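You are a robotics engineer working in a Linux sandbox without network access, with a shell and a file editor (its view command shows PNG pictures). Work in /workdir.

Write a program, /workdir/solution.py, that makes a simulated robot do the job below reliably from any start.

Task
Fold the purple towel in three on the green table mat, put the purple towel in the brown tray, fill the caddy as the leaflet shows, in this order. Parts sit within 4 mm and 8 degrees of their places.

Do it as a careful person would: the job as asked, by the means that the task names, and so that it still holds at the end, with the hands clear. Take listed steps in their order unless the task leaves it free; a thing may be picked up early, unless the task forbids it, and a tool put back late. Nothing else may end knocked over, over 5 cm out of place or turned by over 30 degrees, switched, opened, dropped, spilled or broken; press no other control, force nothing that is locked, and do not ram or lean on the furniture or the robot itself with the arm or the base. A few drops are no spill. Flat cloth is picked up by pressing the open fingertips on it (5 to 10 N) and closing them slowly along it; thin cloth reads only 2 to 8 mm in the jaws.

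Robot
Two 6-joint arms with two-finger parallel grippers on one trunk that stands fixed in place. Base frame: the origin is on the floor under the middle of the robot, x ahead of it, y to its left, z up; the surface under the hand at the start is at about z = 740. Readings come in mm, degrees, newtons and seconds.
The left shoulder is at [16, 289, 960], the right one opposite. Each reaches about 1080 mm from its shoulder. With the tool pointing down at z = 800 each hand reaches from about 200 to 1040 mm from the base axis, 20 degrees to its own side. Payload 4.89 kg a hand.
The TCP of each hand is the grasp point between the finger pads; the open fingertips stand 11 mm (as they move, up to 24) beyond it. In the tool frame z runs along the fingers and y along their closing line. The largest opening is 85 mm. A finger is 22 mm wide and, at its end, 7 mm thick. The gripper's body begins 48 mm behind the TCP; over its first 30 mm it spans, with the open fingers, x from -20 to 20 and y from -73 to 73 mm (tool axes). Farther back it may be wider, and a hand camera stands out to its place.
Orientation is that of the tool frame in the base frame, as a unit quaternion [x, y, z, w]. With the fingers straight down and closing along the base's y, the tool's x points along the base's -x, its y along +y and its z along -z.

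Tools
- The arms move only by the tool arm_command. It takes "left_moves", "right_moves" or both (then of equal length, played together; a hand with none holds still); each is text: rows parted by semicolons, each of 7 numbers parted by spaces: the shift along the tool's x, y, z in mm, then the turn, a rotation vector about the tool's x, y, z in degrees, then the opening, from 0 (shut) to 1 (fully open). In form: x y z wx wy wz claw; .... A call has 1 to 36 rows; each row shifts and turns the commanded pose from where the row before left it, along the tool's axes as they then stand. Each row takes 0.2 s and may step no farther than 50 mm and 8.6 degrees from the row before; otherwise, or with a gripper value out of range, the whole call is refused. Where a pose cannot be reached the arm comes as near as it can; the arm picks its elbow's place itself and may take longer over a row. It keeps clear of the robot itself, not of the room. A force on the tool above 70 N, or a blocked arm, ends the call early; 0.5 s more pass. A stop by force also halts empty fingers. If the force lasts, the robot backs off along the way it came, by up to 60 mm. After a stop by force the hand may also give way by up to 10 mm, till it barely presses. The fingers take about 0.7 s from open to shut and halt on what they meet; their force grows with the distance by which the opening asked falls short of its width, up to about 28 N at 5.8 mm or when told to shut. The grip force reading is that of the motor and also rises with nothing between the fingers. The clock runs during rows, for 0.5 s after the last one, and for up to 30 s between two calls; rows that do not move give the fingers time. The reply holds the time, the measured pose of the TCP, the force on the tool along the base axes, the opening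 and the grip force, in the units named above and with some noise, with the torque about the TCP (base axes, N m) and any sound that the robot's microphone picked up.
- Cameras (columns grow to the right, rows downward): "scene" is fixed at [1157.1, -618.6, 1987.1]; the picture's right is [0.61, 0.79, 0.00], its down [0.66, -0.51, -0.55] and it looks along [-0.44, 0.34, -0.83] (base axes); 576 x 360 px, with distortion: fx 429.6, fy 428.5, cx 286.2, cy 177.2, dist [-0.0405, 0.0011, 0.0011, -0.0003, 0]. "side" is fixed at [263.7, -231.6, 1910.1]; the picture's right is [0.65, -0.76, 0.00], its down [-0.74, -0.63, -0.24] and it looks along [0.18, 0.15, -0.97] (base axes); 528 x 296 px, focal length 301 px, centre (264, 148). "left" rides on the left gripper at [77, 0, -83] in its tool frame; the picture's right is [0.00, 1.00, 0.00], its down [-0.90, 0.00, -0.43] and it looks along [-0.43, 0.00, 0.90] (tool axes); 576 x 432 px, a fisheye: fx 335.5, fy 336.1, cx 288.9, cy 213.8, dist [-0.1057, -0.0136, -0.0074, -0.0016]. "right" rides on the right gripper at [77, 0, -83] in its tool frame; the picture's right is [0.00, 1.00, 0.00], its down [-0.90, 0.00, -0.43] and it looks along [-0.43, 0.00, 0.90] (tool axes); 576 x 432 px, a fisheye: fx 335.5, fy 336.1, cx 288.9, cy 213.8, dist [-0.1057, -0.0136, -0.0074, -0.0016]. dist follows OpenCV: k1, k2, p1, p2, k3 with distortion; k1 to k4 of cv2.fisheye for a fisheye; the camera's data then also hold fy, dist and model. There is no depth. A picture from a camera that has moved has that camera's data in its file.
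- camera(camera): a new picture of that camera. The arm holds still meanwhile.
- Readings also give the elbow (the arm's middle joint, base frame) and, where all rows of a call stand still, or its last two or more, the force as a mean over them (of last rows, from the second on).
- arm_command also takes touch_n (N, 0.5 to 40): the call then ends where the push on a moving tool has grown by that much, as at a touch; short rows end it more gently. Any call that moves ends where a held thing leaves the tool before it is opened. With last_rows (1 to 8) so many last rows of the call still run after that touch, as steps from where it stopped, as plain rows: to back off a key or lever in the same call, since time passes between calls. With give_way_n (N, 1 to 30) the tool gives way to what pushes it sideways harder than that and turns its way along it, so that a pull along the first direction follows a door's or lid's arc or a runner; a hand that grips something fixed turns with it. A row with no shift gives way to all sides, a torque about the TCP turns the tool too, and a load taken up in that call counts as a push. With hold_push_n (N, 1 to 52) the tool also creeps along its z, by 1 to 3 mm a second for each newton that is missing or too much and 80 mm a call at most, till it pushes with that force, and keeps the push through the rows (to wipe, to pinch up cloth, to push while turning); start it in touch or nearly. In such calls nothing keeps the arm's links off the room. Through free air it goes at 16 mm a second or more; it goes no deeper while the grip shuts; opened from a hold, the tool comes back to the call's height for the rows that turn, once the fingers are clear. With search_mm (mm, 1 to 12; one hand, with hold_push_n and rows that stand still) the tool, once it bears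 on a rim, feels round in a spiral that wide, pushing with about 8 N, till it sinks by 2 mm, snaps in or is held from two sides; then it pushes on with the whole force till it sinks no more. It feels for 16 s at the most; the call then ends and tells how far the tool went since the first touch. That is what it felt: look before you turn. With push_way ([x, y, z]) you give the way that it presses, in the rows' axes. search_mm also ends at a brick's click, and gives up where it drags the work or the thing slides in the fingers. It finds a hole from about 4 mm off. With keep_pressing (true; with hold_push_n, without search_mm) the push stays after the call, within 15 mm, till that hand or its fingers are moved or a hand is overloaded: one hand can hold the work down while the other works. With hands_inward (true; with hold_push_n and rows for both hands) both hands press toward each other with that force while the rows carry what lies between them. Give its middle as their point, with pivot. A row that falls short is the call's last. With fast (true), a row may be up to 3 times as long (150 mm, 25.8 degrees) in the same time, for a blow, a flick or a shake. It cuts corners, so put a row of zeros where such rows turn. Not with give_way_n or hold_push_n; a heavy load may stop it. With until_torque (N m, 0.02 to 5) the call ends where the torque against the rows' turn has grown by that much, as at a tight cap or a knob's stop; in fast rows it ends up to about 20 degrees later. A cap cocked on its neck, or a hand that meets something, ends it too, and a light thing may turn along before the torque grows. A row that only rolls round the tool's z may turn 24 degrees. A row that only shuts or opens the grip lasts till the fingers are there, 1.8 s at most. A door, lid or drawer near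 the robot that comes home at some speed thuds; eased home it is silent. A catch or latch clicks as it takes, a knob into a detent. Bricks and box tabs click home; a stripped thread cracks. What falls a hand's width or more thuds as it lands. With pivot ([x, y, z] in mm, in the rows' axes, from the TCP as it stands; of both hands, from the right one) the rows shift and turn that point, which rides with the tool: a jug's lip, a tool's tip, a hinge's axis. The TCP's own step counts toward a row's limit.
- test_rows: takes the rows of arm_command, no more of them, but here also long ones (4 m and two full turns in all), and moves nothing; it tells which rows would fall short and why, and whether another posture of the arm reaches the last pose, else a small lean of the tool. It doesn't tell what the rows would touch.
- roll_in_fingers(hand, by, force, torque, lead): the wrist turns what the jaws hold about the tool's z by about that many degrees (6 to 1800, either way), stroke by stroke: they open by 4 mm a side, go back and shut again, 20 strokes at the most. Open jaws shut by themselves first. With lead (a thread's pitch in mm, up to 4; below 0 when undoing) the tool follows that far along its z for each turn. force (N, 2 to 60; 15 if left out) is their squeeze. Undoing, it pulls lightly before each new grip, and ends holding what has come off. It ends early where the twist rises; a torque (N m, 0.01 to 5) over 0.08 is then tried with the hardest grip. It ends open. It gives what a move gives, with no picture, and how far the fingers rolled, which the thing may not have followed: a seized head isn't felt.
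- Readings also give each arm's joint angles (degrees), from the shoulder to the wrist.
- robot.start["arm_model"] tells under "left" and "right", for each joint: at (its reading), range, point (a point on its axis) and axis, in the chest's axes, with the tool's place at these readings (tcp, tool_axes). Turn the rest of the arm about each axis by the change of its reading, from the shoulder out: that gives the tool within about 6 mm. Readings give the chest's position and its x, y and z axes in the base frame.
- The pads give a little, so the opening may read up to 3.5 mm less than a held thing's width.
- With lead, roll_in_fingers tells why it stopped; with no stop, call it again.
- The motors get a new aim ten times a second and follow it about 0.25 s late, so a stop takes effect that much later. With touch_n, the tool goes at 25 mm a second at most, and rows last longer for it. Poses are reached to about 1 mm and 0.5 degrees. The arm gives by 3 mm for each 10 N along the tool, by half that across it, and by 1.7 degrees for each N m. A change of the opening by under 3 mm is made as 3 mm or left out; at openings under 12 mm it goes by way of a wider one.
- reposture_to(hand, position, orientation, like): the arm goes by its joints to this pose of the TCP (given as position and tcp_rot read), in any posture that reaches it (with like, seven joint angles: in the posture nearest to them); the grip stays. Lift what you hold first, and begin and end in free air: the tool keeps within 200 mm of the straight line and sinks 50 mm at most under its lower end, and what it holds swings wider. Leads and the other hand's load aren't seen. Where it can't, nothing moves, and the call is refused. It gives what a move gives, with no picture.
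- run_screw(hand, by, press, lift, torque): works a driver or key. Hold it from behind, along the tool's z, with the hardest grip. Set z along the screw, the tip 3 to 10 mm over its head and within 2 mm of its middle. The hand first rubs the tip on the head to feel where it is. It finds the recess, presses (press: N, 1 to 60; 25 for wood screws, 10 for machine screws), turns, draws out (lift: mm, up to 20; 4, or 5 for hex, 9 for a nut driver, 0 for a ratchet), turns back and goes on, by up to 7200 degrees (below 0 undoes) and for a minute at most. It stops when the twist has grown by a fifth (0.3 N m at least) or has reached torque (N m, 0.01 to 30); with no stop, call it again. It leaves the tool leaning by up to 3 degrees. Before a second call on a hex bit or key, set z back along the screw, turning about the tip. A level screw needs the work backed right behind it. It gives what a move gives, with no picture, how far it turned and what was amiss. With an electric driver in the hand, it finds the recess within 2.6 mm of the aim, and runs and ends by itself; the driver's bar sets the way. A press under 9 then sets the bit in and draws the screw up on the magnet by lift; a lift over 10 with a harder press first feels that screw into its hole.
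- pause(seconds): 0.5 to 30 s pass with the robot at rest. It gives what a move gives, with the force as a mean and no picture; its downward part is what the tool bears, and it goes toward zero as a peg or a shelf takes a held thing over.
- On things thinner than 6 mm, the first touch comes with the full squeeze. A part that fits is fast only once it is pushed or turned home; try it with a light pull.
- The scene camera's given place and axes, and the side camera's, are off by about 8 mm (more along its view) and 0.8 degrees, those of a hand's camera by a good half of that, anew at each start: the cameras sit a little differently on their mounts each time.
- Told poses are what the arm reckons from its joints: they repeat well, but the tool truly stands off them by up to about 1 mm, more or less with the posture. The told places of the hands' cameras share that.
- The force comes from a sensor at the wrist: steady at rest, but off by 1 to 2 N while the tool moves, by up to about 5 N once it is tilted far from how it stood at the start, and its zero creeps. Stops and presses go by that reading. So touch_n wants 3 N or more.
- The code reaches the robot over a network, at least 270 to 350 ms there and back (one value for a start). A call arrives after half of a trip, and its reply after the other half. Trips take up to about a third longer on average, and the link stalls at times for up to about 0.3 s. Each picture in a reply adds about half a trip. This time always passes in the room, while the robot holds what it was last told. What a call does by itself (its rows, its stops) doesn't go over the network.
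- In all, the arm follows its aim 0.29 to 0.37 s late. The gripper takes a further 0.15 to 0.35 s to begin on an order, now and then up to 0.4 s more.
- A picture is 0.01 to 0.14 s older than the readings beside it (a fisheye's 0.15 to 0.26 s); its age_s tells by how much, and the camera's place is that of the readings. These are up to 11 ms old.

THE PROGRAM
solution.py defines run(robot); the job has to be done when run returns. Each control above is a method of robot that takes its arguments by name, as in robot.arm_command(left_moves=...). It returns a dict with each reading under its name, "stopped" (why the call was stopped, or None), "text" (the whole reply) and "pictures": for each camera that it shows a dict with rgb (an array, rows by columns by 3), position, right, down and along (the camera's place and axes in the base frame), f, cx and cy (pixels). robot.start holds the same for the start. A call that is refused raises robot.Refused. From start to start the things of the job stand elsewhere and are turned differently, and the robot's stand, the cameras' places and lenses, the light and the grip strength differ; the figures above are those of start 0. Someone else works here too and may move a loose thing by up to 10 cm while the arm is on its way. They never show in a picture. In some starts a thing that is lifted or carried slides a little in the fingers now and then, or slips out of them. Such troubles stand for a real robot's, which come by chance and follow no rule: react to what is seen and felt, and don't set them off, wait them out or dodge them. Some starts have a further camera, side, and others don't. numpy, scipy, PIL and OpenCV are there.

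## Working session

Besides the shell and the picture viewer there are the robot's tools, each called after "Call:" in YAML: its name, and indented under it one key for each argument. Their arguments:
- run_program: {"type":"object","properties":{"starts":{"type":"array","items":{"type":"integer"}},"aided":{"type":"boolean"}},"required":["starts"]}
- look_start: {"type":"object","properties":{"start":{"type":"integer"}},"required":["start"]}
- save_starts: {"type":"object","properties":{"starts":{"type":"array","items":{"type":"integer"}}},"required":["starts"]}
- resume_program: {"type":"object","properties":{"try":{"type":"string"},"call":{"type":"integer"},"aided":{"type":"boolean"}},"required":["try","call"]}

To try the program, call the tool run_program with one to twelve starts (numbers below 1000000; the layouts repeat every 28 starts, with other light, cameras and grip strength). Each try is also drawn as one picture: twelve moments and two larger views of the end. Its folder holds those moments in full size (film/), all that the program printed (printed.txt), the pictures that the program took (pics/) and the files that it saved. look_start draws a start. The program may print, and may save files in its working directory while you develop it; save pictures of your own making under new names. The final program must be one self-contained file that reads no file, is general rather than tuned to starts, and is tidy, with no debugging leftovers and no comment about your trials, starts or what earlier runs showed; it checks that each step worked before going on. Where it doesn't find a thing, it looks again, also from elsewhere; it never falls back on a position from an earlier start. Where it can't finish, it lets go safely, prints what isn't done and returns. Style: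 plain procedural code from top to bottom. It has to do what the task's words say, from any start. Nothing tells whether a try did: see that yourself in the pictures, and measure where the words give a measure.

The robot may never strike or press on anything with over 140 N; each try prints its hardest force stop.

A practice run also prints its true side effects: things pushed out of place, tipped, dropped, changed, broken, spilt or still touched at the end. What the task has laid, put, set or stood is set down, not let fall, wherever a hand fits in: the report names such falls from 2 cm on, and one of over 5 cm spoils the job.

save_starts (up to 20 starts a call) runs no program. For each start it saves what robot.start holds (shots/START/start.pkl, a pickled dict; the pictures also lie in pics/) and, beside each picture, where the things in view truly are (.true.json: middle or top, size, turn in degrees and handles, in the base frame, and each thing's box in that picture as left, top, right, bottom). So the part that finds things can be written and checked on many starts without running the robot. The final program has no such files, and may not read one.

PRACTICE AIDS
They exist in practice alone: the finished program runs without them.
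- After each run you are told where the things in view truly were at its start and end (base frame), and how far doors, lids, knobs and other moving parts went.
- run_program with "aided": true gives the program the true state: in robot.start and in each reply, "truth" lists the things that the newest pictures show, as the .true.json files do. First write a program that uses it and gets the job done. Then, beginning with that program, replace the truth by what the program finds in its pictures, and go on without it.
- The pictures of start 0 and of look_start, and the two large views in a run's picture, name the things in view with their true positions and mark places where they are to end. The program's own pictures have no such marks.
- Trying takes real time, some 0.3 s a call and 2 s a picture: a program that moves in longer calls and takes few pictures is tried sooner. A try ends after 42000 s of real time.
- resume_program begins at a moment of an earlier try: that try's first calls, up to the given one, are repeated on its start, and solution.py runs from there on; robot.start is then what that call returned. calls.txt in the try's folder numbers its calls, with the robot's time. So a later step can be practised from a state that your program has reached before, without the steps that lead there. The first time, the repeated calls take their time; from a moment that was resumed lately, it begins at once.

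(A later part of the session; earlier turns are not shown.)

```bash
cd /workdir && cat src/p7_towel.py
```

```text
# ---------------------------------------------------------------- seeing the towel
# The towel is a mask over a grid on the table. Its frame has x away from the robot and y along it to the left.

CELL = 2.0
PLANE = np.dstack(np.meshgrid(np.arange(100, 950, CELL), np.arange(-900, 500, CELL), [TABLE], indexing="ij"))


def square(size):
    return np.ones((int(size / CELL) + 1,) * 2, np.uint8)


def purple_patch(views, height):
    """The largest purple patch at a height over the table, and the points of its rim that are out of sight."""
    purple = np.fmax.reduce([sample(view, "purple", PLANE + height * UP) for view in views])
    mask = cv2.morphologyEx((purple > 0.5).astype(np.uint8), cv2.MORPH_CLOSE, square(8))
    _, labels, stats, _ = cv2.connectedComponentsWithStats(cv2.morphologyEx(mask, cv2.MORPH_OPEN, square(8)))
    patch = (labels == 1 + np.r_[stats[1:, cv2.CC_STAT_AREA], 0].argmax()).astype(np.uint8)
    return patch, PLANE[(cv2.dilate(patch, square(8)) > patch) & np.isnan(purple)]


def cloth():
    return PLANE[state["towel"] > 0]


def towel_frame():
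    """The pose of the smallest rectangle round the towel, and its size along that pose's x and y."""
    centre, _, yaw = cv2.minAreaRect(cloth()[:, :2].astype(np.float32))
    frame = at_height(centre, TABLE), turn(((yaw + 45) % 90 - 45) * UP)
    return frame, np.ptp(placed(inverse(frame), cloth()), axis=0)[:2] + CELL


def see_towel(height=7, target=None):
    """Look down on the towel till all of it has been seen. Returns its frame and size."""
    make_way("right")
    target = towel_frame()[0][0] if target is None else target
    elsewhere, views = iter(grid([430, 680], [-150, -520, 200], [TABLE])), []
    for _ in range(7):
        views += look("right", target, 470, 0, -12)
        patch, unseen = purple_patch(views, height) if views else (np.zeros(1), [])
        if patch.sum() * CELL ** 2 < 15000:
            target = next(elsewhere, target)
        elif len(unseen) > 20:
            target = (unseen.mean(0) + PLANE[patch > 0].mean(0)) / 2
        else:
            state["towel"] = patch
            log_towel()  #DEV
            return towel_frame()
    require(False, "the towel was not found")


def towel_unmoved(hand, height):
    """Whether the cloth round a hand lies as it was last seen."""
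    purple = sample(picture(hand), "purple", PLANE + height * UP)
    inside, near = cv2.erode(state["towel"], square(28)) > 0, cv2.dilate(state["towel"], square(28)) > 0
    changed = ((purple < 0.3) & inside) | ((purple > 0.7) & ~near)
    area = (np.linalg.norm((PLANE[changed] - aim(hand)[0])[:, :2], axis=1) < 115).sum() * CELL ** 2
    log("   changed area", area)  #DEV
    return area < 1300


def corner_holds(frame, side):
    """Where the left and right hand pinch the near and far corner of one end (1 left, -1 right), as rows x, y."""
    x, y, _ = placed(inverse(frame), cloth()).T
    holds = []
    for outward in (-1, 1):
        corner = (1.3 * outward * x + side * y).argmax()
        across = outward * (np.max(outward * x[abs(y - y[corner] + 20 * side) < 10]) - 22)
        holds.append((across, side * (np.max(side * y[abs(x - across) < 4]) - PINCH_INSET)))
    return np.array(holds).T


# ---------------------------------------------------------------- folding

PINCH_OPENING, PINCH_HEIGHT = 32.0, 29.0
PINCH_INSET = 17.0  # from the hem; a broader strip beyond the pinch would stay turned back


def pair(frame, xs, ys, z, lean=0.0):
    """Poses of both hands over the towel; a positive lean tips their tops to the right."""
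    return {hand: compose(frame, (np.array([x, y, z]), turn([lean, 0, 0]) @ down()))
            for hand, x, y in zip(HANDS, xs, np.broadcast_to(ys, 2))}


def together(*pairs, opening=None, rows=1):
    return {hand: [to(*within_reach(hand, *poses[hand]), opening, rows) for poses in pairs] for hand in HANDS}


def both(*waypoints):
    return dict.fromkeys(HANDS, waypoints)


def hands_over(frame, xs, ys):
    above = {hand: (*pose, PINCH_OPENING) for hand, pose in pair(frame, xs, ys, CLEAR - TABLE).items()}
    if travel(above):
        require(rest_both() and not travel(above), "the hands do not get to the towel")


def hold_seen_closely(hand, frame, x, y, side):
    """The y of a corner's hold, corrected by where the hand above it sees the hem."""
    outward = np.arange(-2, 38, 0.5)
    purple = sample(picture(hand), "purple", placed(frame, grid(x + np.arange(-10, 11, 4), y + side * outward, [5])))
    profile = purple.reshape(-1, len(outward)).mean(0)
    log("   hem", hand, outward[(profile < 0.5).argmax()], profile[[0, -1]])  #DEV
    return y + side * (outward[(profile < 0.5).argmax()] - PINCH_INSET) if profile[0] > 0.5 > profile[-1] else y


def touch_cloth(frame, xs, ys):
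    """Bring both hands' fingertips down to the cloth. True if it still lies there as it was seen."""
    if move(together(pair(frame, xs, ys, PINCH_HEIGHT + 25), pair(frame, xs, ys, PINCH_HEIGHT + 22)), 20):
        return False
    stopped = move(together(pair(frame, xs, ys, PINCH_HEIGHT + 1)), 5, touch_n=4)
    return "blocked" not in (stopped or "") and towel_unmoved("right", 5)


def raise_hands(opening=None):
    move({hand: [to(p + 3 * UP, opening=opening, rows=3), to(rows=2), to(*within_reach(hand, at_height(p, CLEAR), R))]
          for hand, (p, R, _) in state["aim"].items()}, 30)
    state["held"] = dict.fromkeys(HANDS)


def clear_of_things(poses, left_out=()):
    return all(hand_gap(pose, PINCH_OPENING, bodies("board", *left_out)) > 6 for pose in poses.values())


def has_room(frame, xs, ys, left_out=()):
    """Whether both hands can come down on the towel here."""
    low, high = pair(frame, xs, ys, PINCH_HEIGHT), pair(frame, xs, ys, CLEAR - TABLE)
    return min(arm_room(low), arm_room(high)) > 0 and clear_of_things(low, left_out)


def way_in(frame, xs, ys, side, left_out=()):
    """How far in from an end of the towel the hands first have room."""
    way = next((s for s in range(0, 250, 5) if has_room(frame, xs, ys - side * s, left_out)), None)
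    require(way is not None, "the hands have no room over the towel")
    return way


def slide_towel(side, distance):
    """Press on the towel as near to one end as the hands can go, and slide it toward that end."""
    for _ in range(3):
        frame = towel_frame()[0]
        xs, ys = corner_holds(frame, side)
        free = [y for y in np.min(side * ys) - 25 + np.arange(distance, -250, -5) if has_room(frame, xs, side * y)]
        require(free, "the hands have no room over the towel")
        first = max(free[0] - distance, free[-1])
        log("SLIDE", side, distance, first, free[0])  #DEV
        hands_over(frame, xs, side * first)
        pressed = touch_cloth(frame, xs, side * first)
        if pressed:
            way = side * (free[0] - first) * state["mat"][1][:, 1]
            move({hand: [to(rows=6), to(aim(hand)[0] + way)] for hand in HANDS}, 6, hold_push_n=5)
        raise_hands()
        see_towel()
        if pressed:
            return


def pinch_end(side):
    """Pinch up both corners of one end of the towel. Returns its frame and the holds."""
    for attempt in range(8):
        frame = towel_frame()[0]
        xs, ys = corner_holds(frame, side)
        lacking = way_in(frame, xs, ys, side)
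        log("PINCH", side, xs, ys, lacking)  #DEV
        if lacking:
            slide_towel(-side, lacking + 18)
            continue
        hands_over(frame, xs, ys)
        ys = np.array([hold_seen_closely(hand, frame, x, y, side) for hand, x, y in zip(HANDS, xs, ys)])
        if touch_cloth(frame, xs, ys):
            force = 7 + attempt / 2
            if move(both(to(rows=5), to(opening=0, rows=8), to(rows=2)), hold_push_n=force):
                move(both(to(rows=4)), hold_push_n=force)
            if all(2.2 < width(hand) < 16 for hand in HANDS):
                state["held"] = dict.fromkeys(HANDS, "towel")
                return frame, xs, ys
        raise_hands(PINCH_OPENING)
        see_towel()
    require(False, "the towel's corners could not be pinched up")


def lay_down(frame, xs, ys):
    """Bring a held end down to the mat, spread the pinches and let go."""
    move(together(pair(frame, xs, ys, PINCH_HEIGHT + 25), pair(frame, xs, ys, PINCH_HEIGHT + 4)), 25)
    move(together(pair(frame, xs, ys, PINCH_HEIGHT + 1), opening=45, rows=8), 25)
    raise_hands()


def lay_over(frame, xs, ys, lean):
    """Let go of an end that has been brought over, and stroke its hem flat with the open fingers."""
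    onward, z = -np.sign(lean), PINCH_HEIGHT + 17
    move(both(to(opening=25, rows=3), to(rows=2)))
    ends = [pair(frame, xs, ys + stroke * onward, z) for stroke in (60, 45, 30, 15)]
    end = next((poses for poses in ends if clear_of_things(poses)), ends[-1])
    move(together(pair(frame, xs, ys + 10 * onward, z - 2, 0.75 * lean), end, rows=3), 30)
    raise_hands()


def carry_over(side, third):
    """Fold one end over the middle third in an arc; if a corner slips on the way, take the other one back."""
    frame, xs, ys = pinch_end(side)
    landing = ys.max() - 2 * third + 83 if side > 0 else corner_holds(frame, 1)[1] - 8
    leans = (side * angle for angle in (30, 25, 20, 15))
    lean = next((lean for lean in leans if arm_room(pair(frame, xs, landing - 20 * side, 40, lean)) > 0), side * 10)
    radius = (landing - ys) / 2
    rise = 0.7 * abs(radius.mean())
    arc = [pair(frame, xs, ys + radius * (1 - np.cos(np.pi * s)), PINCH_HEIGHT + 10 * s + rise * np.sin(np.pi * s),
                lean * s) for s in np.arange(1, 16) / 15]
    log("ARC", side, lean, radius)  #DEV
    move(together(*arc), 30)
    come = np.argmin([np.linalg.norm(poses["right"][0] - aim("right")[0]) for poses in arc])
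    if come >= len(arc) - 2:
        move(together(arc[-1]), 30)
        lay_over(frame, xs, landing, lean)
    else:
        move(together(*arc[come::-1]), 25)
        lay_down(frame, xs, ys)


def roomy(frame, xs, y, z):
    """Poses of both hands over the towel, leant or shifted along it as far as the arms need."""
    changes = sorted(itertools.product(range(-40, 41, 5), range(-150, 151, 15)), key=lambda c: abs(c[0]) + abs(c[1]))
    options = (pair(frame, xs, y + shift, z, lean) for lean, shift in changes)
    return next((poses for poses in options if arm_room(poses) > 3), pair(frame, xs, y, z))


def hang_out(side, length):
    """Lift the towel by one end, so that a spoilt fold falls open, and lay it out again in the middle of the mat."""
    frame, xs, ys = pinch_end(side)
    mat, level, end = state["mat"], np.array([-0.5, 0.5]) * np.hypot(np.ptp(xs), np.ptp(ys)), length / 2 - 10
    steps = [(0, length + 25), (-end, length + 25), (-end, length), *np.linspace((70 - end, length - 60), (end, 67), 5)]
    top, *laying = (roomy(mat, level, side * y, z) for y, z in steps)
    log("HANG", side, length)  #DEV
    if move(together(roomy(frame, xs, ys - 20 * side, 80), top), 20):
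        return lay_down(frame, xs, ys)
    if move(together(*laying, rows=4), 20):
        move(together(laying[-1]), 20)
    return lay_down(mat, level, side * end) if has_room(mat, level, side * end) else raise_hands(45)


def squareness(side):
    """How far apart the holds at one end are, less what they lie askew."""
    xs, ys = corner_holds(towel_frame()[0], side)
    return np.ptp(xs) - 0.7 * np.ptp(ys)


def lies_square(shortest, longest):
    """Whether the towel was last seen as a full rectangle of such a length."""
    size = towel_frame()[1]
    log("SQUARE?", shortest, longest, size, len(cloth()) * CELL ** 2 / size.prod())  #DEV
    return shortest < size[1] < longest and size.prod() - len(cloth()) * CELL ** 2 < 17 * size.sum()


def fold_in_three(depth, third):
    """Fold in the left end, then the right one. Whenever the towel lies badly, hang it out by its better end."""
    thirds, used = 3, {1: 0, -1: 0}
    for _ in range(18):
        length = towel_frame()[1][1]
        thirds = 3 if length > 2.4 * third else thirds
        side = 1 if thirds == 3 else -1
        log("STATE", thirds, length, squareness(1), squareness(-1), depth - 74)  #DEV
        if squareness(side) > depth - 74 and length > thirds * third - 60:
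            carry_over(side, third)
            see_towel()
            if thirds == 2 and lies_square(third - 35, third + 38):
                return
            if thirds == 3 and lies_square(2 * third - 65, 2 * third + 28):
                thirds, used = 2, {1: 0, -1: 0}
        else:
            end = max((1, -1), key=lambda s: squareness(s) - 20 * used[s] - 30 * (s == side))
            used[end] += 1
            thirds = 3 if end < 0 else thirds
            hang_out(end, 3 * third if thirds == 3 else 2 * third + 25)
            see_towel()
    require(False, "the towel would not lie folded")


def uncover_towel():
    """Take the parts off the towel and out of the hands' way. If one is missing, look under the towel's end."""
    frame, (depth, length) = towel_frame()
    xs, end = np.array([-1, 1]) * (depth / 2 - 22), length / 2 - PINCH_INSET
    lacking = way_in(frame, xs, end, 1, PARTS)
    inward = lacking + 18 * (lacking > 0)
    spread = placed(frame, grid(np.arange(-depth / 2, depth / 2, 5), np.arange(-length / 2, length / 2, 5), [5]))
    hands = [gripper_points(pose, PINCH_OPENING) for pose in pair(frame, xs, end - inward, PINCH_HEIGHT).values()]
    clear(np.vstack([spread, *hands]))
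    missing = [name for name in PARTS if name not in state["things"]]
    if missing:
        see_towel()
        slide_towel(-1, 100)
        for name in missing:
            search(name, placed(frame, np.array([0, end, 0])))
        clear(np.vstack([spread, *hands]))
        see_towel()
        slide_towel(1, max(95 - inward, 20))


def fold_towel():
    views = [make_view(shot, name if name in HANDS else None) for name, shot in state["reply"]["pictures"].items()]
    glimpsed = PLANE[purple_patch(views, 5)[0] > 0]
    centre = glimpsed.mean(0) if len(glimpsed) else PLANE.mean((0, 1))
    state["table end"] = centre[1] - TABLE_END
    mat, (depth, length) = see_towel(5, centre)
    state["mat"], state["table end"] = mat, mat[0][1] - TABLE_END
    find_tray(placed(mat, np.array([0, -length / 2 - 150, 0])))
    survey(placed(mat, np.array([-20, length / 2 + 115, 0])))
    uncover_towel()
    see_towel()
    fold_in_three(depth, length / 3)


# ---------------------------------------------------------------- the towel into the tray

def find_tray(centre):
    make_way("right")
    views = look("right", centre, 480, 0, -12)
    if not (views and note("tray", detect(views, "tray", centre, (150, 170)))):
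        search("tray", centre)
    p, R = state["things"]["tray"]
    return at_height(p, TABLE), turn(((heading(R[:, 0]) + 90) % 180 - 90) * UP)


def along(frame, end, steps):
    """Poses of the right hand from steps (x, height, tilt) on a frame's x axis, mirrored for the near end (-1).

    The tool tilts less, or leans to the left, where the arm needs it.
    """
    changes = sorted(itertools.product(range(-60, 31, 3), range(0, 31, 3)), key=lambda c: abs(c[0]) + 2 * c[1])
    poses = []
    for x, z, tilt in steps:
        options = (compose(frame, (np.array([end * x, 0, z]), turn([-lean, 0, 0]) @ down(0, end * (tilt + change))))
                   for change, lean in changes)
        poses.append(next((pose for pose in options if arm_room({"right": pose}) > 3), None))
    return poses


def through(poses):
    require(all(poses), "the arm has no room to move the folded towel")
    return {"right": [to(*pose) for pose in poses]}


PACKET_OPENING = 75.0
LIFTING = ((95, 110, 25), (15, 240, 55), (15, 325, 60))
LAYING = ((-130, 325, 60), (-130, 275, 60), (-95, 235, 55), (42, 100, 20), (87, 73, 10))


def pinch_packet(end, force):
    """Take the folded towel by all its layers, at the middle of one end. Returns a frame behind that hold, or None."""
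    frame = towel_frame()[0]
    x, y, _ = placed(inverse(frame), cloth()).T
    hold = np.percentile(end * x, 98) - 30
    frame = placed(frame, np.array([end * (hold - 117), np.median(y[abs(end * x - hold) < 10]), 0])), frame[1]
    above, near, touching = along(frame, end, [(117, z, 0) for z in (CLEAR - TABLE, 75, 24)])
    require(above and not travel({"right": (*above, PACKET_OPENING)}), "the hand does not get to the folded towel")
    move(through([near]), 20)
    move(through([touching]), 5, touch_n=5)
    if towel_unmoved("right", 15):
        move({"right": [to(rows=4), to(opening=0, rows=14), to(rows=2)]}, hold_push_n=force)
        if width("right") > 9.5:
            state["held"]["right"] = "towel"
            return frame
    return None


def let_packet_go():
    """Open the fingers along the cloth, which spreads what they had gathered, and raise them."""
    (p, R, _), gathered = aim("right"), max(width("right"), 11)
    spreading = [to(p + (tip_reach(gathered) - tip_reach(opening)) * R[:, 2], opening=opening)
                 for opening in np.linspace(gathered, 85, 12)]
    move({"right": spreading + [to(rows=2), to(at_height(p, max(CLEAR, p[2])))]}, 30)
    state["held"]["right"] = None


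def smooth_packet(tray, end):
    """Stroke the end that was gathered in the fingers outward, to the breadth of the rest."""
    x, y, _ = placed(inverse(tray), cloth()).T
    line = np.percentile(end * x, 98) - 30
    gathered = y[abs(end * x - line) < 10]
    stroke = np.clip((np.ptp(y[end * x < np.median(end * x)]) - np.ptp(gathered)) / 2 + 6, 10, 36)
    log("SMOOTH", np.ptp(gathered), stroke)  #DEV
    for side in (1, -1):
        first = np.max(side * gathered) - 16
        frame = placed(tray, np.array([0, side * first, 0])), tray[1]
        above, near, touching = poses = along(frame, end, [(line, z, 0) for z in (110, 80, 35)])
        if all(poses) and line < 155 and first + stroke < 90 and not travel({"right": (*above, 12.0)}, above[0][2]):
            move(through([near]), 20)
            move(through([touching]), 5, touch_n=4)
            move({"right": [to(rows=4), to(aim("right")[0] + side * stroke * tray[1][:, 1])]}, 5, hold_push_n=5)
            move({"right": [to(at_height(aim("right")[0], above[0][2]))]}, 30)


def towel_to_tray():
    for attempt in range(5):
        tray = find_tray(middle("tray"))
        end = 1 if np.hypot(*(tray[0] - state["base"]["right"])[:2]) > 535 else -1
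        see_towel(15)
        frame = pinch_packet(end, 8 + attempt)
        laying = along(tray, end, LAYING)
        log("CARRY", end, frame and frame[0], laying[0][1][:, 2])  #DEV
        if frame:
            move(through(along(frame, end, LIFTING) + laying[:1] * 8), 30)
        if frame and width("right") > 5:
            picture("right"); log_towel(False); log("HANGS", placed(inverse(tray), np.array(TRUTH["purple towel"]["own_corners"])).astype(int).tolist() if TRUTH else "")  #DEV
            move(through(laying), 20)
            move(through(along(tray, end, [(117, 45, 0)])), 7)
            move({"right": [to(rows=3)]}, hold_push_n=7)
        let_packet_go()
        see_towel(20, at_height(aim("right")[0] - 100 * end * tray[1][:, 0], TABLE))
        log("IN TRAY", compose(inverse(tray), towel_frame()[0])[0], placed(inverse(tray), cloth()).min(0), placed(inverse(tray), cloth()).max(0))  #DEV
        if (abs(placed(inverse(tray), cloth())[:, :2]) < (190, 120)).all(1).mean() > 0.9:
            smooth_packet(tray, end)
            see_towel(20); log("SHAPE")  #DEV
            return
    require(False, "the towel does not lie in the tray")
```

```bash
cd /workdir && cat src/p3_fit.py src/p4_models.py src/p5_look.py
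```

```text
# ---------------------------------------------------------------- fitting a thing's outlines to pictures

def outline(view, pose, corners, solid):
    """Visible points along the outline of a convex piece, and the outward directions in the picture."""
    pixels = project(view, placed(pose, corners))
    hull = cv2.convexHull(pixels.astype(np.float32), returnPoints=False)[:, 0]
    loop = np.r_[hull, hull[0]]
    run = np.r_[0, np.cumsum(np.linalg.norm(np.diff(corners[loop], axis=0), axis=1))]
    steps = np.arange(1.2, run[-1] - 1, 2.5) + np.array([[0], [-1], [1]])
    points, behind, ahead = np.stack([np.interp(steps, run, axis) for axis in corners[loop].T], -1)
    along = unit(project(view, placed(pose, ahead)) - project(view, placed(pose, behind)))
    nearer = points + 3 * unit(placed(inverse(pose), camera_pose(view)[0]) - points)
    visible = (nearer @ solid[:, :3].T + solid[:, 3]).max(1) > -0.45
    return points[visible], (along[:, ::-1] * (1, -1))[visible]


def find_edges(view, pose, model, reach):
    """For each outline point, the fitting edge in the picture within reach (mm), and how clear it is."""
    found = []
    span = reach * view["f"] / np.linalg.norm(pose[0] - view["position"])
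    offsets = np.arange(-int(2 * span) - 8, int(2 * span) + 9) / 2
    for corners, layer, contrast in model.get(posture(pose), model["pieces"]):
        points, outward = outline(view, pose, corners, model["solid"])
        pixels = project(view, placed(pose, points))
        lines = pixels[:, None] + offsets[:, None] * outward[:, None]
        rgb, cue = read(view["rgb"], lines), read(view[layer], lines)
        slope = np.linalg.norm(rgb[:, 7:-3] - rgb[:, 3:-7], axis=-1)
        sharp = slope / (rgb[:, 10:] + rgb[:, :-10] + 40).mean(-1)
        fits = ramp((cue[:, :-10] - cue[:, 10:]) / contrast, 0, 1) if contrast else 0.7
        before, here, after = slope[:, :-2], slope[:, 1:-1], slope[:, 2:]
        clarity = np.nan_to_num((fits * sharp / (sharp + 0.06))[:, 1:-1]) * (here >= before) * (here > after)
        best = np.arange(len(points)), (clarity * np.exp(-0.5 * (offsets[6:-6] / (span + 1)) ** 2)).argmax(1)
        shift = offsets[6:-6] + np.nan_to_num(0.25 * (after - before) / (2 * here - before - after).clip(1e-3))
        found.append(np.c_[points, pixels + shift[best][:, None] * outward, outward, clarity[best],
                           np.isfinite(here[:, here.shape[1] // 2])])
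    return np.vstack(found)


def fit(views, model, pose, freedom, reaches=(7, 4, 2, 1.2), tune_mount=False):
    """Refine a pose till the model's outlines lie on the pictures' edges.

    freedom is a 6 x n matrix of the shifts and turns to be expected. With tune_mount the camera's mount is
    corrected too, so that the views agree. Returns the pose and the share of the outline that was found.
    """
    hand, count = views[0]["hand"], freedom.shape[1]
    values = np.zeros(count + 6 * tune_mount)
    first_mount = state["mount"][hand]

    def apply(values):
        if tune_mount:
            state["mount"][hand] = first_mount + values[count:] * (0.1, 0.1, 0.1, 0.15, 0.15, 0.15)
        change = freedom @ values[:count]
        return pose[0] + change[:3], turn(change[3:]) @ pose[1]

    def misses(values):
        moved = apply(values)
        return np.concatenate([((project(view, placed(moved, e[:, :3])) - e[:, 3:5]) * e[:, 5:7]).sum(1)
                               for view, e in zip(views, edges)])

    for reach in reaches:
        edges = [find_edges(view, apply(values), model, reach) for view in views]
        clarity, seen = np.vstack(edges)[:, 7:].T
        miss = misses(values)
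        slopes = np.array([misses(values + 0.01 * step) - miss for step in np.eye(len(values))]).T / 0.01
        change = np.zeros(len(values))
        for scale in np.geomspace(2 * reach, 0.4 + 0.15 * reach, 8):
            weighted = slopes.T * clarity ** 2 / (1 + ((miss + slopes @ change) / scale) ** 2) ** 1.5
            change = -np.linalg.solve(weighted @ slopes + np.eye(len(values)), weighted @ miss + values)
        values = values + change
    found = (abs(misses(values)) < 1.3) & (clarity > 0.25)
    return apply(values), found.sum() / max(seen.sum(), 0.25 * len(seen))
# ---------------------------------------------------------------- what the things look like
# A model has its origin under its middle. Its pieces are convex outlines, each with the layer that is higher
# inside than outside. A pattern is a resting pose with probes: a layer, the contrast expected between two
# sets of points, and those sets. A thing that looks different when tipped or upturned has other pieces for that.

LEVEL_POSE = (np.zeros(3), np.eye(3))


def rounded(length, breadth, radius, z):
    arc = circle(radius, z, 16) @ turn(11.25 * UP)
    return arc + np.sign(arc) * (length / 2 - radius, breadth / 2 - radius, 0)


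def faces(length, breadth, *heights):
    return grid(*(np.linspace(-size / 2, size / 2, int(size / 6) + 2) for size in (length, breadth)), heights)


def side_probes(layer, contrast, length, breadth, z, inset, outset):
    shares, offsets, probes = np.linspace(-0.38, 0.38, 7), (-inset, outset), []
    for sign in (1, -1):
        probes += [(layer, contrast, *(grid([sign * (length / 2 + d)], shares * breadth, [z]) for d in offsets)),
                   (layer, contrast, *(grid(shares * length, [sign * (breadth / 2 + d)], [z]) for d in offsets))]
    return probes


def make_model(body, pieces, patterns, yaws, proof, round_body=False):
    solid = ConvexHull(np.vstack([piece[0] for piece in pieces])).equations if round_body else np.eye(1, 4, 3)
    return {"body": body, "pieces": pieces, "patterns": patterns, "yaws": yaws, "solid": solid, "proof": proof}


def bottle_model(colour):
    def tube(*rims):
        return np.vstack([circle(*rim) for rim in rims])

    pieces = [(tube((11.6, 0), (13, 1), (13, 25.5)), TINTS[colour], 0.16),
              (tube((13, 44), (13, 54), (9, 59.5)), TINTS[colour], 0.16), (tube((9, 59.5), (9, 71.5)), "level", 0)]
    standing = [(colour, 0.5, circle(10, z, 8), circle(22, z, 8)) for z in (14, 54)]
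    standing.append((colour, 0.4, circle(12, 54, 8), circle(3, 71, 4)))
    lying = [(colour, 0.6, grid(band, [-6, 6], [15]), grid(beside, aside, [15])) for band, beside, aside in
             (([-30, -18], [-30, -18], [-19, 19]), ([16], [16], [-19, 19]), ([-18, 16], [0], [-6, 6]),
              ([16], [32], [0]), ([-30], [-44], [0]))]
    body = tube(*[(13, z, 12) for z in range(0, 57, 7)], (9, 64, 12), (9, 72, 12))
    return make_model(body, pieces, [(LEVEL_POSE, standing), ((np.array([-36, 0, 13.0]), turn([0, 90, 0])), lying)],
                      range(0, 360, 15), 0.55, round_body=True)


def caddy_model():
    rings = [(RINGS[colour], TINTS[colour]) for colour in RINGS]
    pieces = [(circle(19) + ring, tint, 0.12) for ring, tint in rings]
    pieces.append((grid([-43, 43], [-53, 3], [13]), "level", 0))
    probes = [(tint, 0.16, circle(17, 0, 12) + ring, circle(22.5, 0, 12) + ring) for ring, tint in rings]
    body = np.vstack([faces(140, 116, 13), faces(140, 48, 22) + (0, 34, 0)])
    return make_model(body, pieces, [(LEVEL_POSE, probes)], range(0, 360, 4), 0.5)


def drainer_model():
    gaps = np.arange(-2, 3) * 14.4

    def slots(reach, z):
        return [(grid([x - 2.2, x + 2.2], [-reach, reach], [z]), "level", -0.25) for x in gaps]

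    def stripes(ys, z):
        return [("level", 0.45, grid([x + side * 7.2], ys, [z]), grid([x], ys, [z])) for x in gaps for side in (1, -1)]

    rails = [("level", 0.45, grid(gaps, [side * 21], [16]), grid(gaps, [side * 11], [8])) for side in (1, -1)]
    patterns = [(LEVEL_POSE, stripes([-21, -8, 8, 21], 16)),
                ((16 * UP, turn([180, 0, 0])), stripes([-10, 0, 10], 8) + 2 * rails)]
    model = make_model(faces(82, 52, 0, 16), slots(26, 16) + [(grid([-41, 41], [-26, 26], [16]), "level", 0)],
                       patterns, range(0, 180, 6), 0.6)
    model["upturned"] = slots(16, 8) + [(grid([-41, 41], [side * 16, side * 26], [0]), "level", 0) for side in (1, -1)]
    model["tipped"] = [(grid([-41, 41], [-26, 26], [0, 16]), "level", 0)]
    return model


def soap_model():
    shell = np.vstack([rounded(56 - 2 * inset, 36 - 2 * inset, 5 - inset, z)
                       for inset, rise in ((4.5, 0), (1.5, 1.5), (0, 5)) for z in (rise, 19 - rise)])
    patterns = [(LEVEL_POSE, side_probes("pink", 0.6, 56, 36, 13, 4, 6)),
                ((np.array([0, 9.5, 18]), turn([90, 0, 0])), side_probes("pink", 0.6, 56, 19, 20, 4, 10))]
    return make_model(faces(56, 36, 0, 19), [(shell, "pink", 0.3)], patterns, range(0, 180, 10), 0.55)


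def holder_model(colour, length, breadth, height):
    shell = np.vstack([rounded(length, breadth, 16, height), rounded(length - 8, breadth - 8, 16, 0)])
    probes = side_probes(colour, 0.6, length, breadth, height / 2, 8, height / 2)
    return make_model(faces(length, breadth, height), [(shell, colour, 0.3)], [(LEVEL_POSE, probes)],
                      range(0, 180, 3), 0.4)


def board_model():
    probes = side_probes("yellowish", -0.16, 299, 169, 8, 6, 4)
    return make_model(faces(310, 180, 8), [(rounded(299, 169, 1, 8), "yellowish", -0.1)], [(LEVEL_POSE, probes)],
                      range(0, 180, 2), 0.4)


RECESS, SOCKET_DEPTH = np.array([0.0, -25.0, 8.5]), 13.0
RINGS = {"blue": np.array([45.0, 34, 22]), "green": np.array([0.0, 34, 22]), "orange": np.array([-45.0, 34, 22])}
TINTS = {"blue": "bluish", "green": "greenish", "orange": "yellowish"}
MODELS = {"caddy": caddy_model(), "drainer": drainer_model(), "soap": soap_model(),
          **{colour: bottle_model(colour) for colour in RINGS},
          "tray": holder_model("brown", 375, 235, 28), "box": holder_model("mat", 200, 140, 70), "board": board_model()}


# ---------------------------------------------------------------- finding things in pictures

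def match(views, probes, yaws, centre, reach):
    """The few places and yaws within reach of a centre where the probes fit the views best."""
    cell = 2.0
    radius = max(np.linalg.norm(points[:, :2], axis=1).max() for probe in probes for points in probe[2:])
    margin = int(radius / cell) + 2
    xs, ys = (np.arange(-int(r / cell) - margin, int(r / cell) + margin + 1) * cell for r in reach)
    plane = centre + np.dstack([*np.meshgrid(xs, ys, indexing="ij"), np.zeros((len(xs), len(ys)))])
    nx, ny = len(xs) - 2 * margin, len(ys) - 2 * margin
    scores = np.zeros((len(yaws), nx, ny), np.float32)
    for view in views:
        wanted = {(probe[0], points[0, 2]) for probe in probes for points in probe[2:]}
        maps = {(layer, z): sample(view, layer, plane + z * UP) for layer, z in wanted}
        for score, yaw in zip(scores, yaws):
            R, product = turn(yaw * UP), 1
            for layer, contrast, *sets in probes:
                high, low = (sum(maps[layer, points[0, 2]][i:i + nx, j:j + ny]
                                 for i, j, _ in (points @ R.T / cell + margin).round().astype(int)) / len(points)
                             for points in sets)
                product = product * cv2.patchNaNs((high - low) / contrast, 0.16).clip(0.08, 1.3)
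            fitness = product ** (1 / len(probes))
            score += 0.3 * fitness + 0.7 * cv2.dilate(fitness, np.ones((3, 3)))
    best, places = scores.max(0), []
    for _ in range(4):
        i, j = np.unravel_index(best.argmax(), best.shape)
        if best[i, j] > max(0.2 * len(views), 0.6 * scores.max()):
            pose = plane[i + margin, j + margin], turn(yaws[scores[:, i, j].argmax()] * UP)
            places.append((pose, best[i, j] / scores.max()))
        best[max(i - 4, 0):i + 5, max(j - 4, 0):j + 5] = 0
    return places


def shows_pink(views, pose):
    """Whether a soap at this pose shows its own colour in some view, and not just glare."""
    body = placed(pose, MODELS["soap"]["body"] * (0.85, 0.85, 1))
    return any((sample(view, "pink", body) > 0.7).mean() > 0.2 for view in views)


def detect(views, name, centre, reach, guess=None):
    """The pose of a thing that lies within reach of a centre, or None. Where it is guessed, less proof will do."""
    model, loose = MODELS[name], name in PARTS + ("caddy",)
    tilt = 1 if name == "soap" else 6  # the soap's rounded outline tells little of its tilt
    freedom = np.diag([6, 6, 5, tilt, tilt, 8] if loose else [9, 9, 0.1, 0.1, 0.1, 3])
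    starts = [(compose(place, rest), score) for rest, probes in model["patterns"]
              for place, score in match(views, probes, model["yaws"], at_height(centre, TABLE + 6 * loose), reach)]
    best, most = None, 0
    state["last"] = []  #DEV
    for start, score in starts + [(guess, 0.95)] * bool(guess):
        pose, share = fit(views, model, start, freedom, (14, 7, 4, 2, 1.2)[loose:])
        state["last"].append((pose, share, score))  #DEV
        guessed = bool(guess) and np.linalg.norm(pose[0] - guess[0]) < 10
        proven = share > model["proof"] - 0.1 * (guessed and (score == 1 or name == "drainer"))
        if proven and share + 0.3 * score > most and (name != "soap" or guessed or shows_pink(views, pose)):
            sunk = max(0, TABLE - placed(pose, model["body"])[:, 2].min())
            best, most = (pose[0] + sunk * UP, pose[1]), share + 0.3 * score
    log("   detect", name, [(round(float(f[1]), 2), round(float(f[2]), 2)) for f in state["last"]]); log_found(name, best)  #DEV
    return best


def calibrate(hand, picture):
    """Correct the told place of a hand's camera by where it sees its own open fingertips."""
    view, (p, R), half = make_view(picture, hand, blank=False), measured(hand), width(hand) / 2
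    profile = [(11, -2), (11, 9.4), (10, 10.4), (-10, 10.4), (-11, 9.4), (-11, -15)]
    pads = [np.array([(x, side * y, z) for x, z in profile for y in (half, half + 6.5)]) for side in (1, -1)]
    model = {"pieces": [(pad, "level", -0.4) for pad in pads], "solid": np.array([[-0.5, 0, 0.86, 6.6]])}
    points, outward = map(np.vstack, zip(*(outline(view, (p, R), pad, model["solid"]) for pad in pads)))
    axes = camera_pose(view)[1]
    shifts = grid(range(-12, 13), range(-12, 13), range(-20, 21, 2)) @ axes.T
    pixels = project(view, placed((p, R), points) + shifts[:, None])
    contrast = read(view["level"], pixels + 3 * outward) - read(view["level"], pixels - 3 * outward)
    shift = shifts[contrast.clip(-0.5, 0.8).mean(1).argmax()]
    (seen, _), share = fit([view], model, (p + shift, R), np.eye(6, 3) * 3, (1.5, 0.8, 0.5))
    if share > state["mount proof"][hand]:
        state["mount proof"][hand] = share
        state["mount"][hand] = state["mount"][hand] + np.r_[(p - seen) @ axes, 0, 0, 0]
    log("calibrate", hand, share, state["mount"][hand])  #DEV
# ---------------------------------------------------------------- looking

def burnt_out(shot):
    return (shot["rgb"][..., 1] > 248).mean()


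def picture(hand):
    """A view from a hand's camera. The exposure wavers, so an overexposed picture is taken again."""
    shots = []
    while len(shots) < 6 and all(burnt_out(shot) > 0.1 for shot in shots):
        shots.append(state["robot"].camera(camera=hand)["pictures"][hand])
    shot = min(shots, key=burnt_out)
    if width(hand) > 84 and state["mount proof"][hand] < 0.79:
        calibrate(hand, shot)
    log_view({"pictures": {hand: shot}}, None, [round(float(burnt_out(s)), 2) for s in shots])  #DEV
    return make_view(shot, hand)


def look(hand, target, distance, yaw, tilt):
    """Picture a target from about this distance, yaw and tilt. Returns a list of that view, or an empty one."""
    changes = sorted(itertools.product(range(-90, 91, 15), range(-40, 41, 10)), key=lambda c: abs(c[0]) + 2 * abs(c[1]))
    for yaw_change, tilt_change in changes:
        R = down(yaw + yaw_change, tilt + tilt_change)
        sight = R @ unit(np.array([-0.22, 0, 1]))
        p = target - distance * sight - R @ (77, 0, -83)
        goal = {hand: (p + sight * max(0, CLEAR - p[2]) / sight[2], R, 85.0)}
        if -46 < tilt + tilt_change < 36 and arm_room({**state["aim"], **goal}) > 5 and plan_travel(goal, CLEAR):
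            travel(goal)
            return [picture(hand)]
    return []


def middle(name):
    return placed(state["things"][name], MODELS[name]["body"].mean(0))


def note(name, pose):
    """Remember where a thing was found, if it was."""
    if pose:
        state["things"][name] = pose
    return bool(pose)


def track(views, name, reach=130):
    """Find a thing again, about where it was last seen."""
    return bool(views) and note(name, detect(views, name, middle(name), (reach, reach), state["things"][name]))


def overview(centre):
    make_way("left")
    return [view for shift, yaw, tilt in (((0, 20, 0), -90, -12), ((-50, 0, 0), 0, -20), ((0, -20, 0), 80, -8))
            for view in look("left", centre + shift, 400, yaw, tilt)]


def search(name, centre):
    """Look for a thing about a place, then farther and farther from it, with either hand."""
    for shift in ((0, 0, 0), (-60, -250, 0), (-60, 200, 0), (0, -500, 0), (0, 450, 0)):
        target = at_height(centre, TABLE) + shift
        hand = min(HANDS, key=lambda h: abs(target[1] + 100 - state["base"][h][1]))
        make_way(hand)
        views = []
        for yaw in (-70, 70, 0):
            views += look(hand, target, 400, yaw, -28)
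            if len(views) > (name in PARTS) and note(name, detect(views, name, target, (300, 260))):
                return
    require(False, f"the {TITLES.get(name, name)} was not found")


def caddy_views():
    make_way("left")
    yaws = sorted((-80, 40), key=lambda yaw: abs(yaw - heading(-aim("left")[1][:, 0])))
    return [view for yaw in yaws for view in look("left", middle("caddy"), 240, yaw, 5)]


def survey(centre):
    """Find the caddy, true up the left camera on its rings, and find the parts and what stands near them."""
    views = overview(centre)
    if not any(note("caddy", detect([view], "caddy", centre, (300, 260))) for view in views):
        search("caddy", centre)
    close = caddy_views()
    state["mount proof"]["left"] = 1.0
    note("caddy", fit(close + views, MODELS["caddy"], state["things"]["caddy"], np.eye(6) * 8, tune_mount=True)[0])
    log("mount", state["mount"]["left"].round(2).tolist()); log_found("caddy", state["things"]["caddy"])  #DEV
    for name in PARTS + ("board",):
        note(name, detect(views, name, centre, (300, 260)))
    if "board" not in state["things"]:
        search("board", centre)
    beyond = at_height(middle("board"), TABLE) + (60, 190, 0)
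    views = look("left", beyond, 400, -90, -12)
    note("box", views and detect(views, "box", beyond, (220, 90)))
    for name in PARTS:
        if name not in state["things"]:
            note(name, views and detect(views, name, beyond, (300, 160)))
```

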